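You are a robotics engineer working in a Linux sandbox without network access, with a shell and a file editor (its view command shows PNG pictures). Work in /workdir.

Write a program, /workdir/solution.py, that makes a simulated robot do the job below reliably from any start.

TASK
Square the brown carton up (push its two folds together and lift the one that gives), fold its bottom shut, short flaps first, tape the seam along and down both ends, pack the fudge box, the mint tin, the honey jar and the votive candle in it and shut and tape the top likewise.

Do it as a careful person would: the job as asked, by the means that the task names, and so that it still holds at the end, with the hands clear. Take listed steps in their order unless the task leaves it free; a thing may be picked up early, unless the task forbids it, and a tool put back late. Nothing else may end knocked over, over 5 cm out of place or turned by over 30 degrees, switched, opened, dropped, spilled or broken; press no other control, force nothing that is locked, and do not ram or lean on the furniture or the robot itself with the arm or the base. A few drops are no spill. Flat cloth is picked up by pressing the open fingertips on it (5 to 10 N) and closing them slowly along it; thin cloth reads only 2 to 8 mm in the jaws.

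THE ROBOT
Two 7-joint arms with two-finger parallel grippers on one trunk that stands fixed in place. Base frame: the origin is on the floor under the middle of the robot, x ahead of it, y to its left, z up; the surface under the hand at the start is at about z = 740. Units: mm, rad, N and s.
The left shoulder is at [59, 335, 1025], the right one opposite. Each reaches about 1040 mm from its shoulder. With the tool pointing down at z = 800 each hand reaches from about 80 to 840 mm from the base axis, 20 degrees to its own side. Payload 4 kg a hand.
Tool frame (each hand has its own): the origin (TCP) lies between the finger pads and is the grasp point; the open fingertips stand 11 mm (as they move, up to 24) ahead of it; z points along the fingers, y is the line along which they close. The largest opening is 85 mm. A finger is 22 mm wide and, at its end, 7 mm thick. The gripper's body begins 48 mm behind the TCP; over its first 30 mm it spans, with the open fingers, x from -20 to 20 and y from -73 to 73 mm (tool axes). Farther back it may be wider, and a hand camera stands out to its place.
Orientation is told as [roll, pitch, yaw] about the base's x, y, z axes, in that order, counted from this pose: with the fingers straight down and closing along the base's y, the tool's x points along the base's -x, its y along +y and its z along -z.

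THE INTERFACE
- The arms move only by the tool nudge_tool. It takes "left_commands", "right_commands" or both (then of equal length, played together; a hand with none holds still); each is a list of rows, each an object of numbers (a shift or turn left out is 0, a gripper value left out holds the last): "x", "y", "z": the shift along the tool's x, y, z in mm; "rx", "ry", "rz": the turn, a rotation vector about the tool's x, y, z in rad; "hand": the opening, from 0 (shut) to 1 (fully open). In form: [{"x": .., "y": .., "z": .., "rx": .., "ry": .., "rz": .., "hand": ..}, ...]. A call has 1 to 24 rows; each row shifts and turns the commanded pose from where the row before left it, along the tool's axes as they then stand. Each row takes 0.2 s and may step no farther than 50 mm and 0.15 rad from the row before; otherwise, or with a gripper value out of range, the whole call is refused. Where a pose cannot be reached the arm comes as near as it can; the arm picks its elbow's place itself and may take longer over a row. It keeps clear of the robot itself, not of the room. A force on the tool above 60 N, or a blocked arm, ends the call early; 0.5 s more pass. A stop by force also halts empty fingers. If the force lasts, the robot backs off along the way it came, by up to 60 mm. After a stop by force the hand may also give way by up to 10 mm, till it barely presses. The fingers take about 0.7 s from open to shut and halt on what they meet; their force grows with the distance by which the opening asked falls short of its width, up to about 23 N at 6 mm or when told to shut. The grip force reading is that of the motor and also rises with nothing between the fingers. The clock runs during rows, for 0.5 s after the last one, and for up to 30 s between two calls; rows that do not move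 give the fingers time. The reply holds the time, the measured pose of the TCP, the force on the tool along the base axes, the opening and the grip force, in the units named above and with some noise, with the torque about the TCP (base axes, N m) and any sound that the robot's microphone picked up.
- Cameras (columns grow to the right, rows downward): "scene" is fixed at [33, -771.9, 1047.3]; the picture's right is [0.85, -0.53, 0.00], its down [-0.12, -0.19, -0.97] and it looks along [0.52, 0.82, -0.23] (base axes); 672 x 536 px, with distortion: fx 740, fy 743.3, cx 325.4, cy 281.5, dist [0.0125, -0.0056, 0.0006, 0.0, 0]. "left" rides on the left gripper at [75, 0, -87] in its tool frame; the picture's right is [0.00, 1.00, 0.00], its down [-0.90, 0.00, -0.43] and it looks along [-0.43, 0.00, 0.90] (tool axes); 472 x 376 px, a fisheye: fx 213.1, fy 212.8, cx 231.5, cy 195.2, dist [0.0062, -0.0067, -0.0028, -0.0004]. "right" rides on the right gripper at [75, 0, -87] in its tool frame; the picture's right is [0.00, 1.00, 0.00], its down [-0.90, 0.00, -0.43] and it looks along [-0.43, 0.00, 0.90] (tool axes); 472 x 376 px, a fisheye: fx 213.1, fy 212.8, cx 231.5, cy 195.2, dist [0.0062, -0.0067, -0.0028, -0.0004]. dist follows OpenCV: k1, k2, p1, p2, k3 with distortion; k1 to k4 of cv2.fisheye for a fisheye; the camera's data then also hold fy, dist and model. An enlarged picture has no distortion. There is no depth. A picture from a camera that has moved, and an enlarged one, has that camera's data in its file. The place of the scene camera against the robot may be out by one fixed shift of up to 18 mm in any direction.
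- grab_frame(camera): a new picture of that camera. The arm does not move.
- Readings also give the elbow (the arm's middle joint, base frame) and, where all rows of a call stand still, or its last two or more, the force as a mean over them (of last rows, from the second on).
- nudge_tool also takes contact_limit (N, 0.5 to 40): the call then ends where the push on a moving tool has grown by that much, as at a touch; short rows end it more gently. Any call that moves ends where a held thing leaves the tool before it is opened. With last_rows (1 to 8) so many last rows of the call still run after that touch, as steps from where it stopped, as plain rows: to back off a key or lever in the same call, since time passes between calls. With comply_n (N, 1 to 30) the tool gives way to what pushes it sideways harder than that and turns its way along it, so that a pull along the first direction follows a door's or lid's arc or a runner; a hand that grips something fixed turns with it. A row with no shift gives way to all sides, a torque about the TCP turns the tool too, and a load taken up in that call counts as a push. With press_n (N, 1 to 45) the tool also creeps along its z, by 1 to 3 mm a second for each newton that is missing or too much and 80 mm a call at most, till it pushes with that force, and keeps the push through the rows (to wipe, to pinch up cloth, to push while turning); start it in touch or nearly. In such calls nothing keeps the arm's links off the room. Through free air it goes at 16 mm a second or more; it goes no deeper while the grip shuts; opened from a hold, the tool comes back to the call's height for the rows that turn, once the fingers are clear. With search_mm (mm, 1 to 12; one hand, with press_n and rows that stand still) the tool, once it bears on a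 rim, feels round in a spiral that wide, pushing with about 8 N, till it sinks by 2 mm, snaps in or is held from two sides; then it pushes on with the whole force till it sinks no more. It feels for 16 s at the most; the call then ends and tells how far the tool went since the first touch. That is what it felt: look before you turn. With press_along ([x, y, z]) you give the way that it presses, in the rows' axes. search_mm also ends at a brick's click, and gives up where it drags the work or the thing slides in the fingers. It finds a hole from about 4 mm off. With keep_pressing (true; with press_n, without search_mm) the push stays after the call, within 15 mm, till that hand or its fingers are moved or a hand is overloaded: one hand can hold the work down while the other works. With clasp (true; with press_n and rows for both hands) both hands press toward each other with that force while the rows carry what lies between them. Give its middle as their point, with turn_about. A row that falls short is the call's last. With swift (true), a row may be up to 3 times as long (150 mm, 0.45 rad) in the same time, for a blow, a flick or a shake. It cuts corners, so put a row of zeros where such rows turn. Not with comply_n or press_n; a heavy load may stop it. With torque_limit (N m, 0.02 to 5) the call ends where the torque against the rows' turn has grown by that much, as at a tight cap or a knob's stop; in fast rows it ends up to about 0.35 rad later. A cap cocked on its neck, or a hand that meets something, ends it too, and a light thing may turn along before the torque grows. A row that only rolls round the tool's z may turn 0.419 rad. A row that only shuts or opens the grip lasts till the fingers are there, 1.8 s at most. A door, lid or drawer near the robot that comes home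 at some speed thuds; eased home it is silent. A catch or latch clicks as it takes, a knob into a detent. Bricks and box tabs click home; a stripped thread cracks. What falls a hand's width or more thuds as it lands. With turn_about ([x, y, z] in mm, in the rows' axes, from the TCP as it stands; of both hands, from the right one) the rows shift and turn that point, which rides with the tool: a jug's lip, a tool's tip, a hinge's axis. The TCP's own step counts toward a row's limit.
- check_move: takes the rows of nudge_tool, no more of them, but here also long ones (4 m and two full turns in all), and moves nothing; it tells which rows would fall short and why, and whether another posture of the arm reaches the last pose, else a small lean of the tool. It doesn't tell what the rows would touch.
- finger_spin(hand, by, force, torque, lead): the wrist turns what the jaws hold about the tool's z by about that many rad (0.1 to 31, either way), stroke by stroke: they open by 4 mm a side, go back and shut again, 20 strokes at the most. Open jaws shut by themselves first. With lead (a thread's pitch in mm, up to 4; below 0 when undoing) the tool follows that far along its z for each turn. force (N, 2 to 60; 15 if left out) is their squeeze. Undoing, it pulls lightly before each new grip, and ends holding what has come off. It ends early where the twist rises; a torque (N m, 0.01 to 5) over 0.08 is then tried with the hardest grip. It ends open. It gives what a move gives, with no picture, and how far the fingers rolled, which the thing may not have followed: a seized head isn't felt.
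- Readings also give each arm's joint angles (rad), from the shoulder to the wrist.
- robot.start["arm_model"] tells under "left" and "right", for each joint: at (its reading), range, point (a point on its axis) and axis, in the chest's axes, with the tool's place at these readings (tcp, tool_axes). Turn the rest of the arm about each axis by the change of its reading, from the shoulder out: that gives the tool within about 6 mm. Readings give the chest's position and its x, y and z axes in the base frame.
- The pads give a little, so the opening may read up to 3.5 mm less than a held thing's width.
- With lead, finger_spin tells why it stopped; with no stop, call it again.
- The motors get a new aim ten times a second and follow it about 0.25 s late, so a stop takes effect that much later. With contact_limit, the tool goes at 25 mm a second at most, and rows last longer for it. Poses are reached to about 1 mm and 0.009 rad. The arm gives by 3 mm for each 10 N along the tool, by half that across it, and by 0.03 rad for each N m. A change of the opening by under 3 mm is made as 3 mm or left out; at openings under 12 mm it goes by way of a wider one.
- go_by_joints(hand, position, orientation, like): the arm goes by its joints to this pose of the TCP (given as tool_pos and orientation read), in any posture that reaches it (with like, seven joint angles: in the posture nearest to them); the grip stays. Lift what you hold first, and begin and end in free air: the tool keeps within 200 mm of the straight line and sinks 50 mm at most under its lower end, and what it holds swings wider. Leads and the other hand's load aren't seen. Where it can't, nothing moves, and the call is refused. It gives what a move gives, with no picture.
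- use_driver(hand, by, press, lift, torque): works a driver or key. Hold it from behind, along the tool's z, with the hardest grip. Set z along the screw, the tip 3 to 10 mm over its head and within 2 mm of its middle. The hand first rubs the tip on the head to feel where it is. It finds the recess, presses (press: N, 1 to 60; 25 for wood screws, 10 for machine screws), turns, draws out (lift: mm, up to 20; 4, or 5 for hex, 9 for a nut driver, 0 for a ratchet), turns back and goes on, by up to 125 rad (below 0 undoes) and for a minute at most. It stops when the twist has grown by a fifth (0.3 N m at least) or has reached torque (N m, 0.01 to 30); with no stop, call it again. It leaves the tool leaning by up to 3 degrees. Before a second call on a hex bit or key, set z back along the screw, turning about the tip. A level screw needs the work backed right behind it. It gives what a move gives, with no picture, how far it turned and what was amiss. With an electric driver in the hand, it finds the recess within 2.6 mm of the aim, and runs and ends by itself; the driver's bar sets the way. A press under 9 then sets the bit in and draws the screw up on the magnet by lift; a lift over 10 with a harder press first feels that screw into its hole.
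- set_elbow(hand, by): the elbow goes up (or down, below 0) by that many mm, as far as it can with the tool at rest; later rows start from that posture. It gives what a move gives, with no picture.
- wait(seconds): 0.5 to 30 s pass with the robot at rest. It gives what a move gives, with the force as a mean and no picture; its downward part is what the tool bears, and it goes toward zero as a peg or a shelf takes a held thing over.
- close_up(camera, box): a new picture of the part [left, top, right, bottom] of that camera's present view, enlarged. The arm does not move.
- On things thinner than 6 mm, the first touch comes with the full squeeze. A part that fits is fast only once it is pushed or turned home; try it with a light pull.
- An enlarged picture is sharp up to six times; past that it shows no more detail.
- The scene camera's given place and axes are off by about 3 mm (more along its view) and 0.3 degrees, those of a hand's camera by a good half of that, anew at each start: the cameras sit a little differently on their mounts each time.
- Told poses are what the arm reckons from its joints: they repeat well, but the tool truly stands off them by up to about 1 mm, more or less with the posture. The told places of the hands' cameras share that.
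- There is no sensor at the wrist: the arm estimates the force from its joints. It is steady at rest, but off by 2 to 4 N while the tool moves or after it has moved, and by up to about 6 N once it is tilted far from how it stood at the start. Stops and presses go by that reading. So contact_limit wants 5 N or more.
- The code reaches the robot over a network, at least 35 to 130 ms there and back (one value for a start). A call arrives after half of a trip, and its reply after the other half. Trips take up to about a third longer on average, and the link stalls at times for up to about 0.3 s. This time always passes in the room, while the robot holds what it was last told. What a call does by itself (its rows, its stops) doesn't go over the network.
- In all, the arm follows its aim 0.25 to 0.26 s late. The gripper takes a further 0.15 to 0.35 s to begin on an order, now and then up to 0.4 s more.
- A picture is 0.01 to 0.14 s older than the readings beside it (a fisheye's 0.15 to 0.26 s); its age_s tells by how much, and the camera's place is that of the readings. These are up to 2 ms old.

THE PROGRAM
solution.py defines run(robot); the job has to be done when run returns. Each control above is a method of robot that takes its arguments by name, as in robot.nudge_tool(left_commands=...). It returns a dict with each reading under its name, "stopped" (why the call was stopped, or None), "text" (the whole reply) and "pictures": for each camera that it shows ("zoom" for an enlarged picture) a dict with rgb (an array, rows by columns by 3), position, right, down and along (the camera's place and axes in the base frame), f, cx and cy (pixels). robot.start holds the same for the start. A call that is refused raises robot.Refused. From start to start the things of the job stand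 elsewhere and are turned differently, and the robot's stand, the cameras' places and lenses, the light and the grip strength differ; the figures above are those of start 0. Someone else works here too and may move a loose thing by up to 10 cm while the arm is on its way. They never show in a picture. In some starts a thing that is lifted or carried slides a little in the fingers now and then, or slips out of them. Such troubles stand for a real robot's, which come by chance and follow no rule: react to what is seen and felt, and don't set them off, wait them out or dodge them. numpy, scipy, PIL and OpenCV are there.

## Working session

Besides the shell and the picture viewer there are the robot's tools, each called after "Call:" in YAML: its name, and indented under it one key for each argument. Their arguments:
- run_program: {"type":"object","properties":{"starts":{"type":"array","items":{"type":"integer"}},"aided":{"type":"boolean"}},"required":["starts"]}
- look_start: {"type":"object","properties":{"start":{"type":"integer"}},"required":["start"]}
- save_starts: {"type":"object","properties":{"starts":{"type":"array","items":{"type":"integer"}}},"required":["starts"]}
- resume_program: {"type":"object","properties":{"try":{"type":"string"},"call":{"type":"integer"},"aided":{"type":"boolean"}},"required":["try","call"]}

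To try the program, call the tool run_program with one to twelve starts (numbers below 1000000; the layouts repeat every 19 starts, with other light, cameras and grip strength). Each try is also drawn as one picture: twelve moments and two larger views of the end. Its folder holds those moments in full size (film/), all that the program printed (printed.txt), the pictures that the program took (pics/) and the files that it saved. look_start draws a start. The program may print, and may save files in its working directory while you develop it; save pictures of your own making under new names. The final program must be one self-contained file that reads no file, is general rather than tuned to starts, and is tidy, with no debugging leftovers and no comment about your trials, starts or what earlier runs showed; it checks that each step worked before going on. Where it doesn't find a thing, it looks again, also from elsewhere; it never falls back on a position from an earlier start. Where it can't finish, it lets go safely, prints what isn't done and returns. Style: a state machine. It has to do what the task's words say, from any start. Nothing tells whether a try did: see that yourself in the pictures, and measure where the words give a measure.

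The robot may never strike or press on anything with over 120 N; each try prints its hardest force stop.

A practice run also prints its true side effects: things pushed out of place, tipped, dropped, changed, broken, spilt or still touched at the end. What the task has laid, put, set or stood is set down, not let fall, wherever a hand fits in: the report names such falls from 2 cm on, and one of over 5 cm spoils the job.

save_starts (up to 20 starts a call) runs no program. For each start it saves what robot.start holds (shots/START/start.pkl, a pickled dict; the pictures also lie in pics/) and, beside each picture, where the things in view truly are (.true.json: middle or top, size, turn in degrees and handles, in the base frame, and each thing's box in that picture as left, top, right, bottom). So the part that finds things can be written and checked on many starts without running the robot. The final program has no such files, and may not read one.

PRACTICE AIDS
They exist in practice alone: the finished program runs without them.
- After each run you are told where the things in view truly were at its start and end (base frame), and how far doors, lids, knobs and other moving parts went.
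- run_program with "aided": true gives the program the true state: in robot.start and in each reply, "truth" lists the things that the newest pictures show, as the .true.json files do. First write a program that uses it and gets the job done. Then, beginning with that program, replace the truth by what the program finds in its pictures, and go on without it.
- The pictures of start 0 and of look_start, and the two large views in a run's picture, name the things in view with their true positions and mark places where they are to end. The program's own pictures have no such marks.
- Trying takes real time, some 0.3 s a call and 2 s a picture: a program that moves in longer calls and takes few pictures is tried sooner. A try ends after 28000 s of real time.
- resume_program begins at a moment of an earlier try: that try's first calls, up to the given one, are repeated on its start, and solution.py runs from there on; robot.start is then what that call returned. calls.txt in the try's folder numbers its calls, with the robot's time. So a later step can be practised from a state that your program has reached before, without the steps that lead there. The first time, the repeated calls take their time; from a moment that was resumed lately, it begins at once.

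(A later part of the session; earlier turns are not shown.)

```bash
cd /workdir; sed -n '/def locate(self/,/def choose_station/p' src/d_job.py; sed -n '/def check_squeeze/,/def check_open/p' src/d_job.py; ls runs/106_start240/pics | grep png | tr '\n' ' '; sed -n 1,75p runs/106_start240/calls.txt | awk '{printf "%s %s %s | ", $1,$2,substr($4,1,5)}'; grep -l "not where the hands expect" runs/*/printed.txt | tail; grep -n "def lying_form\|def tube_shape\|^TUBE\|^FLAT\|^Form\|^LYING\|^def .*_form" -A7 src/a_base.py | head -70
```

```text
    def locate(self, form):
        """Find the carton in that form from above; gives the fit's further values."""
        for distance, shift in ((210, 0 * X), (300, -40 * X), (330, 50 * X - 60 * Y)):
            before = self.carton
            top = before.at(0, 0, form.level) + shift + (form.half_sizes[0] - HALF_WIDTH) * X
            result = find_carton(self.look_down(top, distance), form, before, 170)
            if result:
                self.carton = carton_place(result)
                if norm(self.carton.foot - before.foot) < 60:
                    return result.values[3:]
        raise Setback(f"the carton is not seen {form.name}")

    def see_carton(self, hand, form):
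        """Find the carton with one hand alone, which may be loaded; gives the picture."""
        pose = above(self.carton.at(0, 0, form.level), 210)[:2]
        self.hands.go(**{hand: [self.hands.eased(hand, pose)]}, step=40)
        views = self.hands.look(hand)
        result = find_carton(views, form, self.carton, 170)
        if not result:
            raise Setback(f"the carton is not seen {form.name}")
        self.carton = carton_place(result)
        return views[0]

    def at_station(self):
        return self.carton.close_to(self.station, 40, 12)

    def locate_at_station(self, form):
        """Find the standing carton, and carry it back if it has been pushed off its station."""
        self.locate(form)
        if not self.at_station():
            self.carry(form, TABLE + 90, 42)
            self.locate(form)

    def glance(self, form):
        """With both hands at the carton, see that it is still where they expect it."""
        result = settle(self.hands.look(*HANDS), form.shape, self.carton, form.extra, least=0.4)
        if not result or not self.carton.close_to(Place(*result.values[:3]), 16, 5):
            raise Setback("the carton is not where the hands expect it")
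        self.hands.true_up()

    def survey(self):
        """Find everything from above and choose where the carton is to stand."""
        hands = self.hands
        views = []
        if not hands.table:
            views = [hands.view(hand, self.robot.start["pictures"][hand]) for hand in HANDS]
            flat = find_carton(views, FLAT, self.carton, 350)
            self.carton = carton_place(flat) if flat else self.carton
        for fresh in self.overviews():
            views += fresh
            flat = find_carton(fresh[1:], FLAT, self.carton, 350)
            self.carton = carton_place(flat) if flat else self.carton
            self.gun = find_gun(fresh, self.carton, 600)[0] or self.gun
            self.leaflet = find_leaflet(views, Place(700, self.carton.y), 300)
            for good in GOODS:
                place = find_good(fresh, good, Place(470, self.carton.y + 250), 380)
                self.goods.update({good.name: place} if place else {})
            if flat and self.gun and len(self.goods) == len(GOODS):
                self.side = slot_side(fresh[1:], self.carton)
                self.station = self.choose_station(views)
                return "square_up"
        raise Setback("the carton, the tape gun or one of the goods is not found")

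    def reassess(self):
        """See from several places how far the carton has been erected, and go on from there."""
        forms = {"survey": FLAT, "stand_up": TUBE, "fold_short": open_form("bottom")}
        centre = self.carton.at(0, 0, TABLE)
        views = self.look_down(centre + 30 * X + 70 * Y, 480)
        for shift in (-70 * Y, 70 * X):
            views = views[-1:] + self.look_down(centre + shift, 480)
            fits = {}
            for state, form in forms.items():
                rough = find_carton(views, form, self.carton, 200)
                fits[state] = rough and settle(views, form.shape, carton_place(rough), form.extra)
            if any(fits.values()):
                state = max(filter(fits.get, fits), key=lambda name: fits[name].support)
                self.carton = carton_place(fits[state])
                return state
        raise Setback("the carton is neither flat nor squared up")

    def choose_station(self, views):
    def check_squeeze(self):
        pushes = [SIDE[hand] * self.hands.force(hand) @ self.carton.t for hand in HANDS]
        if min(pushes) < 1 or sum(pushes) < 7:
            raise Setback("the hands do not feel the carton between them")

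    def squeeze(self, pair_at):
        """Close the clasp on the carton's end walls and check that it bears."""
        self.hands.true_up()
        self.hands.both([pair_at(4), pair_at(-6)], step=9)
        self.check_squeeze()

    def carry(self, form, height, slant):
        """Lift the carton between both hands, clasped at that height, and set it down at its station."""
        hands, start, over = self.hands, self.carton, form.level + 100 - height

        def pitched(pitch, gap, share=0.0, lift=0.0):
            place = start.towards(self.station, share)
            return clasp(place.at(0, 0, height + lift), place.t, gap, turn(place.t, pitch) @ place.n, slant)

        def cost(pitch):
            pairs = [pitched(pitch, gap, share) for gap in (25, -6) for share in (0, 1)]
            return hands.strain(pairs) + hands.strain([pitched(pitch, 45, 0, over)]) / 2 + abs(pitch) / 4
        pair_at = partial(pitched, min(range(-30, 31, 5), key=cost))
        hands.both([pair_at(45, 0, over), pair_at(25)])
        self.glance(form)
        self.squeeze(pair_at)
        hands.both([pair_at(-6, share, 65) for share in (0, 0.5, 1)] + [pair_at(-6, 1, 10)], step=20, spin=3.5)
        hands.both([pair_at(-6, 1, -2), pair_at(8, 1, -1)], step=6)
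        self.carton = self.station
        hands.both([pair_at(25, 1), pair_at(45, 1, over)])

    def stand_up(self):
        """Stand the squared carton at its station with its bottom flaps up."""
        hands, self.resume = self.hands, "reassess"
        height, _ = self.locate(TUBE)
        if height < 2 * HALF_WIDTH - 15:
            raise Setback("the carton has not stayed square")
        self.tick("square the carton up")
        if not self.carton.close_to(self.station, 25, 5):
            self.carry(TUBE, TUBE.level - 28, 55)
            self.locate(TUBE)
        start = self.carton

        def pair_at(gap, angle=0.0, lift=0.0):
            place = start.towards(self.station, angle / 90)
            rotation = turn(place.t, angle)
            centre = place.at(0, 0, TABLE + HALF_WIDTH * cos(angle) + HALF_TUBE * sin(angle) + lift)
            return clasp(centre + rotation @ (38 * Z - 32 * place.n), place.t, gap,
                         rotation @ (place.n * cos(50) + Z * sin(50)), 12)
        hands.reach(pair_at(50, 0, 120))
        hands.both([pair_at(30)])
        self.glance(TUBE)
        self.squeeze(pair_at)
        hands.both([pair_at(-6, angle, 22) for angle in np.linspace(0, 90, 13)], step=25)
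        hands.both([pair_at(-6, 90, -1), pair_at(5, 90)], step=8)
        self.carton = self.station
        hands.both([pair_at(35, 90), pair_at(60, 90, 130)], step=30)
        return "fold_short"

    def turn_over(self):
        """Turn the carton over between both hands, so that its open top is up."""
        self.locate(roof_form("bottom", 90.0))
        hands, start = self.hands, self.carton

        def pair_at(gap, z, angle=0.0, slant=22.0):
            place, pair = start.towards(self.station, angle / 180), []
            for position, axes, opening in clasp(place.at(0, 0, TABLE + z), place.t, gap, place.n, slant):
                pair.append((position, frame(axes[:, 2], turn(place.t, angle) @ place.n), opening))
            return pair
        hands.reach(pair_at(70, 220))
        hands.both([pair_at(30, 92)])
        self.glance(roof_form("bottom", 90.0))
        self.squeeze(lambda gap: pair_at(gap, 92))
        hands.both([pair_at(-6, 140), pair_at(-6, 185, 0, 0)], step=15, spin=4.6)
        hands.both([pair_at(-6, 185, angle, 0) for angle in (45, 90, 135, 180)])
        hands.both([pair_at(-6, 130, 180), pair_at(-6, 100, 180)], step=15, spin=4.6)
        hands.both([pair_at(-6, 86, 180)], step=5)
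        self.carton, self.end, self.resume = self.station, "top", "check_open"
        hands.both([pair_at(8, 88, 180), pair_at(35, 95, 180)], step=12)
        hands.both([pair_at(70, 260, 180)])
        return "check_open"

    def check_open(self):
000_left.png 000_right.png 000_scene.png 004_left.png 005_right.png 009_left.png 010_right.png 013_left.png 014_right.png 028_right.png 032_left.png 033_right.png 041_right.png 045_right.png 049_right.png 052_left.png 053_right.png 062_right.png 066_right.png 070_right.png 073_left.png 074_right.png 083_right.png 086_right.png 090_right.png 093_left.png 094_right.png 103_right.png 106_right.png 110_right.png 113_left.png 114_right.png 122_right.png 126_right.png 129_right.png 133_left.png 134_right.png 142_right.png 145_right.png 148_right.png 152_left.png 153_right.png 161_right.png 164_right.png 167_right.png 171_left.png 172_right.png 179_right.png 183_right.png 186_right.png 189_left.png 190_right.png 1 6.4 nudge | 2 7.5 wait | 3 7.6 grab_ | 4 7.7 grab_ | 5 16.0 nudge | 6 17.1 wait | 7 17.2 grab_ | 8 17.2 grab_ | 9 18.7 nudge | 10 19.8 wait | 11 19.9 grab_ | 12 19.9 grab_ | 13 23.2 nudge | 14 25.4 nudge | 15 30.8 nudge | 16 33.1 nudge | 17 36.7 wait | 18 40.1 nudge | 19 42.9 nudge | 20 45.9 nudge | 21 46.9 wait | 22 47.0 grab_ | 23 49.2 nudge | 24 50.3 wait | 25 50.4 grab_ | 26 50.5 grab_ | 27 51.6 wait | 28 53.6 nudge | 29 55.6 nudge | 30 57.3 nudge | 31 59.1 nudge | 32 60.1 wait | 33 60.2 grab_ | 34 62.2 nudge | 35 63.2 wait | 36 63.3 grab_ | 37 67.4 nudge | 38 68.5 wait | 39 68.5 grab_ | 40 71.0 nudge | 41 72.0 wait | 42 72.1 grab_ | 43 72.2 grab_ | 44 73.3 wait | 45 75.3 nudge | 46 78.0 nudge | 47 79.0 nudge | 48 81.0 nudge | 49 82.1 wait | 50 82.2 grab_ | 51 84.1 nudge | 52 85.2 wait | 53 85.2 grab_ | 54 89.0 nudge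 | 55 90.1 wait | 56 90.2 grab_ | 57 92.8 nudge | 58 93.8 wait | 59 93.9 grab_ | 60 94.0 grab_ | 61 95.1 wait | 62 97.0 nudge | 63 99.8 nudge | 64 100.8 nudge | 65 103.3 nudge | 66 104.4 wait | 67 104.4 grab_ | 68 106.4 nudge | 69 107.5 wait | 70 107.5 grab_ | 71 111.4 nudge | 72 112.5 wait | 73 112.6 grab_ | 74 115.0 nudge | 75 116.1 wait | runs/053_start21/printed.txt
runs/064_start53/printed.txt
runs/064_start56/printed.txt
runs/064_start59/printed.txt
runs/106_start240/printed.txt
34:FLAT_HALF_LENGTH, FLAT_THICKNESS = 185.0, 10.0
35-TOP = {"bottom": TABLE + 180.0, "top": TABLE + 106.0}
36-FLOOR = TABLE + 1.5 * BOARD
37-
38-# Where the gun's handle is held, and how steeply the gun then hangs.
39-Hold = namedtuple("Hold", "point droop")
40-MIDDLE_HOLD, END_HOLD = Hold(np.array([-70.0, -17.0, 0.0]), 42.0), Hold(np.array([-130.0, -17.0, 0.0]), 62.0)
41-GUN_ROLL = np.array([35.0, 7.5, 0.0])
--
224:def tube_shape(x, y, yaw, height, skew):
225-    """The squared carton on its side; the place is that of its upper face."""
226-    points = block(HALF_TUBE, HALF_LENGTH, TABLE, TABLE + height)
227-    points[:, 1] += (TABLE + height - points[:, 2]) * sin(skew)
228-    return [(Place(x, y, yaw).world(points), "card")]
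229-
230-
231-def open_shape(end):
--
267:Form = namedtuple("Form", "name shape extra half_sizes level")
268:FLAT = Form("flat", flat_shape, (), (HALF_TUBE, FLAT_HALF_LENGTH), TABLE + FLAT_THICKNESS)
269:TUBE = Form("squared up", tube_shape, (2 * HALF_WIDTH, 0.0), (HALF_TUBE, HALF_LENGTH), TABLE + 2 * HALF_WIDTH)
270-
271-
272:def open_form(end):
273-    return Form("open", open_shape(end), (0.0,), (HALF_WIDTH, HALF_LENGTH), TOP[end] + FLAP - BOARD)
274-
275-
276:def roof_form(end, angle):
277-    return Form("folded", roof_shape(end), (angle, angle), (HALF_WIDTH, HALF_LENGTH), TOP[end])
278-
279-
280-def good_shape(good):
281-    if good.length:
282-        points = block(good.length / 2, good.width / 2, TABLE, TABLE + good.height)
283-    else:
```

View /workdir/runs/106_start240/film.png

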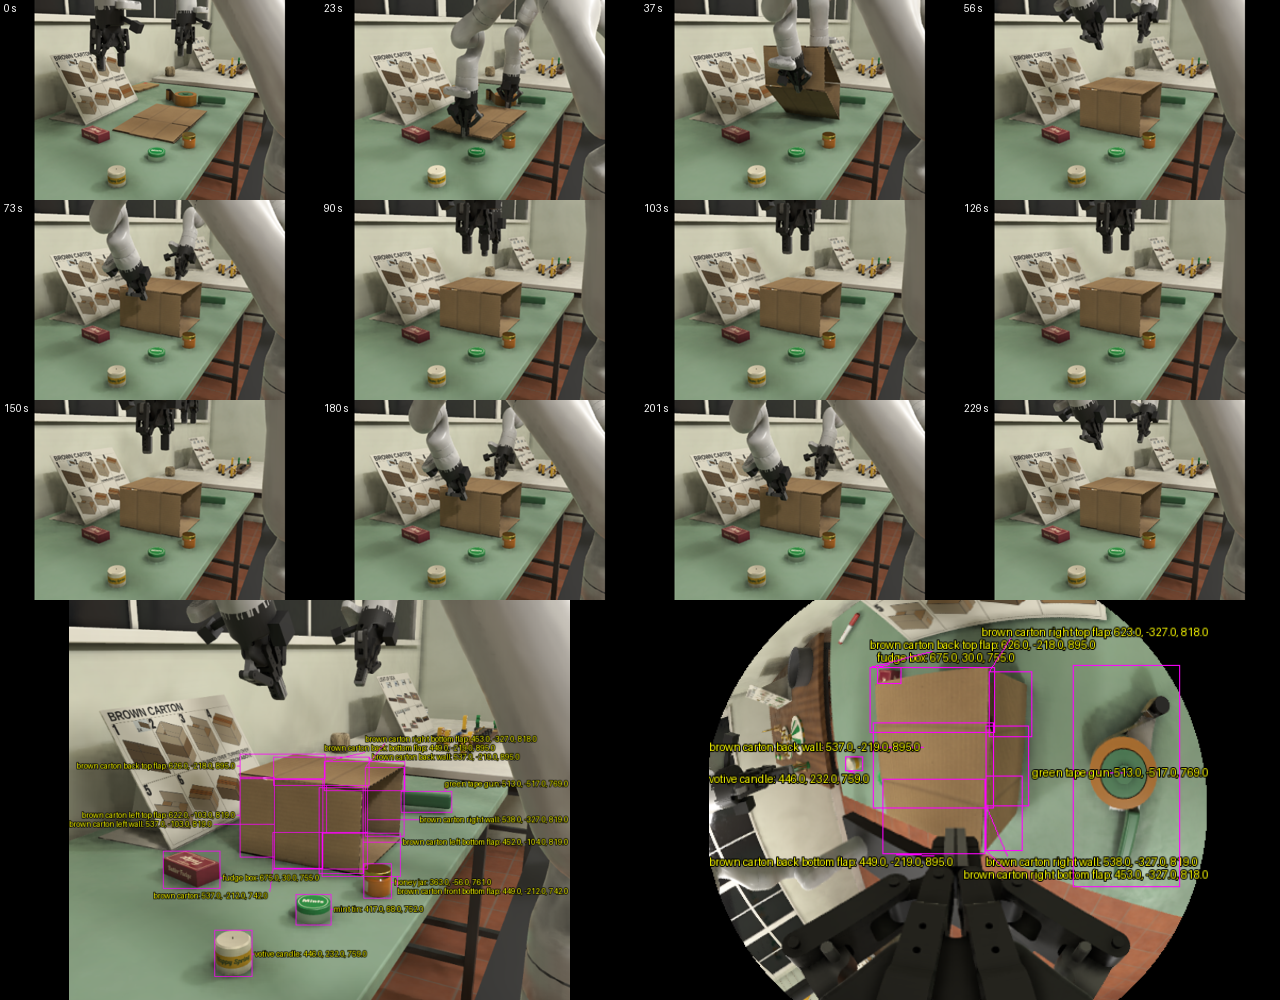

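```bash
cd /workdir; cmp solution.py dev/final_106.py && echo same; cd dev; python3 chk.py 106 240; cat va.py; grep -n "def glance" -A45 ../src/*.py
```

```text
same
# offline helpers: load saved views
import sys,pickle,glob
exec(open('/workdir/src/a_base.py').read()+open('/workdir/src/b_vision.py').read())
from PIL import Image
np.set_printoptions(precision=2,suppress=True,linewidth=200)
def load(run,call,hand=None):
    f=glob.glob('/workdir/runs/%03d_*/v_%03d_%s.pkl'%(run,call,hand or '*'))[0]
    return loadf(f)
def loadf(f):
    pic,tab,p,R,o,both,T=pickle.load(open(f,'rb')); v=View(pic,tab,p,R,o); v.both,v.T,v.pose,v.opening=both,T,(p,R),o
    return v
def draw(view,parts=(),scale=2,pts=()):
    im=(view.picture['rgb']*(0.5+0.5*view.layers['seen'][...,None])).astype(np.uint8); im=cv2.resize(im,None,fx=scale,fy=scale,interpolation=cv2.INTER_CUBIC)
    for ps in parts:
        for (P,_),(a,b,s,n) in zip(ps,silhouette(view,ps)):
            for u,v in view.project(P[a]*(1-s)+P[b]*s): cv2.circle(im,(int((u+.5)*scale),int((v+.5)*scale)),0,(255,0,255),1)
    for P in pts:
        for u,v in view.project(P): cv2.circle(im,(int((u+.5)*scale),int((v+.5)*scale)),0,(0,255,255),1)
    return im
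def save(ims,cols,name='/workdir/pics/m.png'):
    ims=list(ims); ims+=[ims[0]*0]*(-len(ims)%cols)
    Image.fromarray(np.vstack([np.hstack(ims[i:i+cols]) for i in range(0,len(ims),cols)])).save(name)
import json
TOOLCAM=np.array([[0,1,0],[-0.9026,0,-0.4305],[-0.4305,0,0.9026]])
def loadp(run,start,n,hand,opening=85,ref='first',loaded=False):
    d=glob.glob('/workdir/runs/%03d_start%s'%(run,start))[0]
    p=json.load(open(d+'/pics/%03d_%s.json'%(n,hand))); p['rgb']=np.array(Image.open(d+'/pics/%03d_%s.png'%(n,hand)).convert('RGB'))
    R=np.column_stack([p['right'],p['down'],p['along']])@TOOLCAM; pos=np.array(p['position'])-R@vec(75,0,-87)
    if isinstance(ref,str): ref=loadp(run,start,0,hand,85,None).reference
    v=View(p,ref,pos,R,opening,loaded); v.pose=(pos,R); return v
../src/d_job.py:182:    def glance(self, form):
../src/d_job.py-183-        """With both hands at the carton, see that it is still where they expect it."""
../src/d_job.py-184-        result = settle(self.hands.look(*HANDS), form.shape, self.carton, form.extra, least=0.4)
../src/d_job.py-185-        if not result or not self.carton.close_to(Place(*result.values[:3]), 16, 5):
../src/d_job.py-186-            raise Setback("the carton is not where the hands expect it")
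../src/d_job.py-187-        self.hands.true_up()
../src/d_job.py-188-
../src/d_job.py-189-    def survey(self):
../src/d_job.py-190-        """Find everything from above and choose where the carton is to stand."""
../src/d_job.py-191-        hands = self.hands
../src/d_job.py-192-        views = []
../src/d_job.py-193-        if not hands.table:
../src/d_job.py-194-            views = [hands.view(hand, self.robot.start["pictures"][hand]) for hand in HANDS]
../src/d_job.py-195-            flat = find_carton(views, FLAT, self.carton, 350)
../src/d_job.py-196-            self.carton = carton_place(flat) if flat else self.carton
../src/d_job.py-197-        for fresh in self.overviews():
../src/d_job.py-198-            views += fresh
../src/d_job.py-199-            flat = find_carton(fresh[1:], FLAT, self.carton, 350)
../src/d_job.py-200-            self.carton = carton_place(flat) if flat else self.carton
../src/d_job.py-201-            self.gun = find_gun(fresh, self.carton, 600)[0] or self.gun
../src/d_job.py-202-            self.leaflet = find_leaflet(views, Place(700, self.carton.y), 300)
../src/d_job.py-203-            for good in GOODS:
../src/d_job.py-204-                place = find_good(fresh, good, Place(470, self.carton.y + 250), 380)
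../src/d_job.py-205-                self.goods.update({good.name: place} if place else {})
../src/d_job.py-206-            if flat and self.gun and len(self.goods) == len(GOODS):
../src/d_job.py-207-                self.side = slot_side(fresh[1:], self.carton)
../src/d_job.py-208-                self.station = self.choose_station(views)
../src/d_job.py-209-                return "square_up"
../src/d_job.py-210-        raise Setback("the carton, the tape gun or one of the goods is not found")
../src/d_job.py-211-
../src/d_job.py-212-    def reassess(self):
../src/d_job.py-213-        """See from several places how far the carton has been erected, and go on from there."""
../src/d_job.py-214-        forms = {"survey": FLAT, "stand_up": TUBE, "fold_short": open_form("bottom")}
../src/d_job.py-215-        centre = self.carton.at(0, 0, TABLE)
../src/d_job.py-216-        views = self.look_down(centre + 30 * X + 70 * Y, 480)
../src/d_job.py-217-        for shift in (-70 * Y, 70 * X):
../src/d_job.py-218-            views = views[-1:] + self.look_down(centre + shift, 480)
../src/d_job.py-219-            fits = {}
../src/d_job.py-220-            for state, form in forms.items():
../src/d_job.py-221-                rough = find_carton(views, form, self.carton, 200)
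../src/d_job.py-222-                fits[state] = rough and settle(views, form.shape, carton_place(rough), form.extra)
../src/d_job.py-223-            if any(fits.values()):
../src/d_job.py-224-                state = max(filter(fits.get, fits), key=lambda name: fits[name].support)
../src/d_job.py-225-                self.carton = carton_place(fits[state])
../src/d_job.py-226-                return state
../src/d_job.py-227-        raise Setback("the carton is neither flat nor squared up")
```

```bash
cd /workdir; cat runs/106_start240/printed.txt | head -50; grep -n "def carry" -A60 src/*.py | cut -c1-170; grep -n "def settle" -A45 src/*.py | cut -c1-170
```

```text
stand_up (bottom): the carton is not where the hands expect it
stand_up (bottom): the carton is not where the hands expect it
stand_up (bottom): the carton is not where the hands expect it
stand_up (bottom): the carton is not where the hands expect it
stand_up (bottom): the carton is not where the hands expect it
stand_up (bottom): the carton is not where the hands expect it
stand_up (bottom): the carton is not where the hands expect it
stand_up (bottom): the carton is not where the hands expect it
stand_up (bottom): the carton is not where the hands expect it
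Not done: fold the bottom shut, tape the bottom, turn the carton over, pack the fudge box, pack the mint tin, pack the honey jar, pack the votive candle, fold the top shut, tape the top
src/d_job.py:329:    def carry(self, form, height, slant):
src/d_job.py-330-        """Lift the carton between both hands, clasped at that height, and set it down at its station."""
src/d_job.py-331-        hands, start, over = self.hands, self.carton, form.level + 100 - height
src/d_job.py-332-
src/d_job.py-333-        def pitched(pitch, gap, share=0.0, lift=0.0):
src/d_job.py-334-            place = start.towards(self.station, share)
src/d_job.py-335-            return clasp(place.at(0, 0, height + lift), place.t, gap, turn(place.t, pitch) @ place.n, slant)
src/d_job.py-336-
src/d_job.py-337-        def cost(pitch):
src/d_job.py-338-            pairs = [pitched(pitch, gap, share) for gap in (25, -6) for share in (0, 1)]
src/d_job.py-339-            return hands.strain(pairs) + hands.strain([pitched(pitch, 45, 0, over)]) / 2 + abs(pitch) / 4
src/d_job.py-340-        pair_at = partial(pitched, min(range(-30, 31, 5), key=cost))
src/d_job.py-341-        hands.both([pair_at(45, 0, over), pair_at(25)])
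src/d_job.py-342-        self.glance(form)
src/d_job.py-343-        self.squeeze(pair_at)
src/d_job.py-344-        hands.both([pair_at(-6, share, 65) for share in (0, 0.5, 1)] + [pair_at(-6, 1, 10)], step=20, spin=3.5)
src/d_job.py-345-        hands.both([pair_at(-6, 1, -2), pair_at(8, 1, -1)], step=6)
src/d_job.py-346-        self.carton = self.station
src/d_job.py-347-        hands.both([pair_at(25, 1), pair_at(45, 1, over)])
src/d_job.py-348-
src/d_job.py-349-    def stand_up(self):
src/d_job.py-350-        """Stand the squared carton at its station with its bottom flaps up."""
src/d_job.py-351-        hands, self.resume = self.hands, "reassess"
src/d_job.py-352-        height, _ = self.locate(TUBE)
src/d_job.py-353-        if height < 2 * HALF_WIDTH - 15:
src/d_job.py-354-            raise Setback("the carton has not stayed square")
src/d_job.py-355-        self.tick("square the carton up")
src/d_job.py-356-        if not self.carton.close_to(self.station, 25, 5):
src/d_job.py-357-            self.carry(TUBE, TUBE.level - 28, 55)
src/d_job.py-358-            self.locate(TUBE)
src/d_job.py-359-        start = self.carton
src/d_job.py-360-
src/d_job.py-361-        def pair_at(gap, angle=0.0, lift=0.0):
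src/d_job.py-362-            place = start.towards(self.station, angle / 90)
src/d_job.py-363-            rotation = turn(place.t, angle)
src/d_job.py-364-            centre = place.at(0, 0, TABLE + HALF_WIDTH * cos(angle) + HALF_TUBE * sin(angle) + lift)
src/d_job.py-365-            return clasp(centre + rotation @ (38 * Z - 32 * place.n), place.t, gap,
src/d_job.py-366-                         rotation @ (place.n * cos(50) + Z * sin(50)), 12)
src/d_job.py-367-        hands.reach(pair_at(50, 0, 120))
src/d_job.py-368-        hands.both([pair_at(30)])
src/d_job.py-369-        self.glance(TUBE)
src/d_job.py-370-        self.squeeze(pair_at)
src/d_job.py-371-        hands.both([pair_at(-6, angle, 22) for angle in np.linspace(0, 90, 13)], step=25)
src/d_job.py-372-        hands.both([pair_at(-6, 90, -1), pair_at(5, 90)], step=8)
src/d_job.py-373-        self.carton = self.station
src/d_job.py-374-        hands.both([pair_at(35, 90), pair_at(60, 90, 130)], step=30)
src/d_job.py-375-        return "fold_short"
src/d_job.py-376-
src/d_job.py-377-    def turn_over(self):
src/d_job.py-378-        """Turn the carton over between both hands, so that its open top is up."""
src/d_job.py-379-        self.locate(roof_form("bottom", 90.0))
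src/d_job.py-380-        hands, start = self.hands, self.carton
src/d_job.py-381-
src/d_job.py-382-        def pair_at(gap, z, angle=0.0, slant=22.0):
src/d_job.py-383-            place, pair = start.towards(self.station, angle / 180), []
src/d_job.py-384-            for position, axes, opening in clasp(place.at(0, 0, TABLE + z), place.t, gap, place.n, slant):
src/d_job.py-385-                pair.append((position, frame(axes[:, 2], turn(place.t, angle) @ place.n), opening))
src/d_job.py-386-            return pair
src/d_job.py-387-        hands.reach(pair_at(70, 220))
src/d_job.py-388-        hands.both([pair_at(30, 92)])
src/d_job.py-389-        self.glance(roof_form("bottom", 90.0))
--
src/d_job.py:614:    def carry_gun(self):
src/d_job.py-615-        try:
src/d_job.py-616-            self.hands.go(right=[self.gun_carried()], spin=7)
src/d_job.py-617-        except OutOfReach:
src/d_job.py-618-            self.hands.go_by_joints("right", *self.gun_carried())
src/d_job.py-619-
src/d_job.py-620-    def return_gun(self):
src/d_job.py-621-        """Stand the hanging gun on its roller where it came from, and lay its handle down.
src/d_job.py-622-
src/d_job.py-623-        One that was taken upside down is first swung past plumb.
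src/d_job.py-624-        """
src/d_job.py-625-        hands, droop = self.hands, self.gun_hold.droop
src/d_job.py-626-        self.carry_gun()
src/d_job.py-627-        if self.gun_rest == "flipped":
src/d_job.py-628-            position, axes = self.gun_carried()
src/d_job.py-629-            hands.go(right=[hands.eased("right", (position, turn(Y, -70) @ axes))], spin=7)
src/d_job.py-630-            hands.wait(2)
src/d_job.py-631-            self.carry_gun()
src/d_job.py-632-        self.gun, self.gun_rest = self.gun_home, "flat"
src/d_job.py-633-        high = hands.eased("right", self.gun_grasp(droop, 420 - 5 * droop))
src/d_job.py-634-        hands.go(right=[high, self.gun_grasp(droop, 28)], spin=7)
src/d_job.py-635-        hands.go(right=[self.gun_grasp(swing) for swing in np.arange(droop - 2, -1, -10)], step=15)
src/d_job.py-636-        hands.load["right"] = self.gun_home = None
src/d_job.py-637-        hands.grip("right", 55)
src/d_job.py-638-        hands.go(right=[self.gun_grasp(0, 80), self.over_gun(300)])
src/d_job.py-639-
src/d_job.py-640-    def roller_at(self, along, height, pitch):
src/d_job.py-641-        """The right hand's waypoint with the gun's roller there, from the middle of the seam."""
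src/d_job.py-642-        carton, hang = self.carton, gun_axes(self.gun_hang[3])
src/d_job.py-643-        axes = turn(carton.n, pitch) @ np.column_stack([-Z, -carton.t, -carton.n]) @ hang.T
src/d_job.py-644-        return carton.at(0, along, TOP[self.end] + height) - axes @ (self.gun_hang[:3] + hang @ GUN_ROLLER), axes
src/d_job.py-645-
src/d_job.py-646-    def measure_gun(self):
src/d_job.py-647-        """See with the left camera how the gun hangs in the right hand."""
src/d_job.py-648-        hands, carton = self.hands, self.carton
src/d_job.py-649-        self.gun_hang = vec(*GUN_HANG)
src/d_job.py-650-        pose = self.roller_at(-250, TABLE + 130 - TOP[self.end], 0)
src/d_job.py-651-        middle = carton.at(0, -200, TABLE + 250)
src/d_job.py-652-        for rise in (40, 28):
src/d_job.py-653-            back = carton.t * cos(rise) + Z * sin(rise)
src/d_job.py-654-            hands.go([(middle + back * 200 - carton.n * CAMERA_OUT, frame(-back, carton.n), FULL_OPENING)],
src/d_job.py-655-                     [raised(pose, 60), pose], spin=7)
src/d_job.py-656-            result = fit(hands.look("left"), held_gun_shape(*hands.pose("right")), GUN_HANG, (15, 1, 15, 8),
src/d_job.py-657-                         WIDE_REACHES)
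src/d_job.py-658-            if result.support > 0.4 and np.all(np.abs(result.values - GUN_HANG) < (25, 5, 25, 12)):
src/d_job.py-659-                self.gun_hang = result.values
src/d_job.py-660-                hands.true_up()
src/d_job.py-661-                return
src/d_job.py-662-        raise Setback("the gun is not seen in the hand")
src/d_job.py-663-
src/d_job.py-664-    def holding_flaps(self, along, height, opening):
src/d_job.py-665-        """The left hand's waypoint with a finger on either side of the seam."""
src/d_job.py-666-        carton = self.carton
src/d_job.py-667-        return tip_at(carton.at(0, along, TOP[self.end] + height),
src/d_job.py-668-                      frame(-Z * cos(20) - carton.t * sin(20), -carton.t), opening)
src/d_job.py-669-
src/d_job.py-670-    def bracing(self, height):
src/d_job.py-671-        """The left hand's waypoint on the far flap, out of the way of the gun."""
src/d_job.py-672-        carton, things, poses = self.carton, Obstacles(self.surroundings()), []
src/d_job.py-673-        for azimuth in (35, 30, 25):
src/d_job.py-674-            axes = frame(-(carton.t * cos(azimuth) + carton.n * sin(azimuth)) * cos(33) - Z * sin(33), Z)
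src/b_vision.py:213:def settle(views, shape, place, extra=(), least=0.5):
src/b_vision.py-214-    """The fit of a thing on the table from a rough place on, or None if it does not hold."""
src/b_vision.py-215-    result = fit(views, shape, (*place.values, *extra), (30, 30, 15, *[20] * len(extra)))
src/b_vision.py-216-    return result if result.support >= least and result.doubt[:2].max() < 2.5 else None
src/b_vision.py-217-
src/b_vision.py-218-
src/b_vision.py-219-def find_carton(views, form, near, reach):
src/b_vision.py-220-    """The fit of the carton in that form, at the place expected or within reach of it."""
src/b_vision.py-221-    result = settle(views, form.shape, near, form.extra, least=0.7)
src/b_vision.py-222-    if result:
src/b_vision.py-223-        return result
src/b_vision.py-224-    score, place, view = search(views, outline_bands(*form.half_sizes, 10, 2, 10), ("card", "not card"),
src/b_vision.py-225-                                form.level, near.foot, reach, range(-88, 90, 4), 4.0)
src/b_vision.py-226-    return settle([view], form.shape, place, form.extra) if score > 0.25 else None
src/b_vision.py-227-
src/b_vision.py-228-
src/b_vision.py-229-def carton_place(result):
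src/b_vision.py-230-    return Place(*result.values[:2], wrap(result.values[2], 180))
src/b_vision.py-231-
src/b_vision.py-232-
src/b_vision.py-233-def colours_of(good):
src/b_vision.py-234-    return [good.name, UNDERSIDES[good.name]] if good.name in UNDERSIDES else [good.name]
src/b_vision.py-235-
src/b_vision.py-236-
src/b_vision.py-237-def find_good(views, good, near, reach, known=None):
src/b_vision.py-238-    """The good's place. Once the other things are known, it is also looked for upside down."""
src/b_vision.py-239-    half = good.width / 2
src/b_vision.py-240-    sizes, yaws = ((good.length / 2, half), range(-90, 90, 10)) if good.length else ((half, None), (0,))
src/b_vision.py-241-    for colour in colours_of(good) if known else [good.name]:
src/b_vision.py-242-        score, place, view = search(views, outline_bands(*sizes, 60, 5, 12), (colour, "table"),
src/b_vision.py-243-                                    TABLE + good.height, near.foot, reach, yaws, known=known)
src/b_vision.py-244-        result = score > 0.25 and settle([view], good_shape(good), place, least=LEAST_SUPPORT)
src/b_vision.py-245-        if result and not (known and known.distance(vec(*result.values[:2], TABLE + good.height)[None])[0] < 6):
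src/b_vision.py-246-            return Place(*result.values)
src/b_vision.py-247-    return None
src/b_vision.py-248-
src/b_vision.py-249-
src/b_vision.py-250-def find_stray(views, good, near, reach, known):
src/b_vision.py-251-    """The rough place of a thing of a round good's size and of any colour, off the known things."""
src/b_vision.py-252-    score, place, _ = search(views, outline_bands(good.height / 2, None, 60, 20, 12), ("not table", "table"),
src/b_vision.py-253-                             TABLE + good.width / 2, near.foot, reach, known=known)
src/b_vision.py-254-    return place if score > 0.5 else None
src/b_vision.py-255-
src/b_vision.py-256-
src/b_vision.py-257-def top_face(good):
src/b_vision.py-258-    """Points on a round good's top, about its middle."""
```

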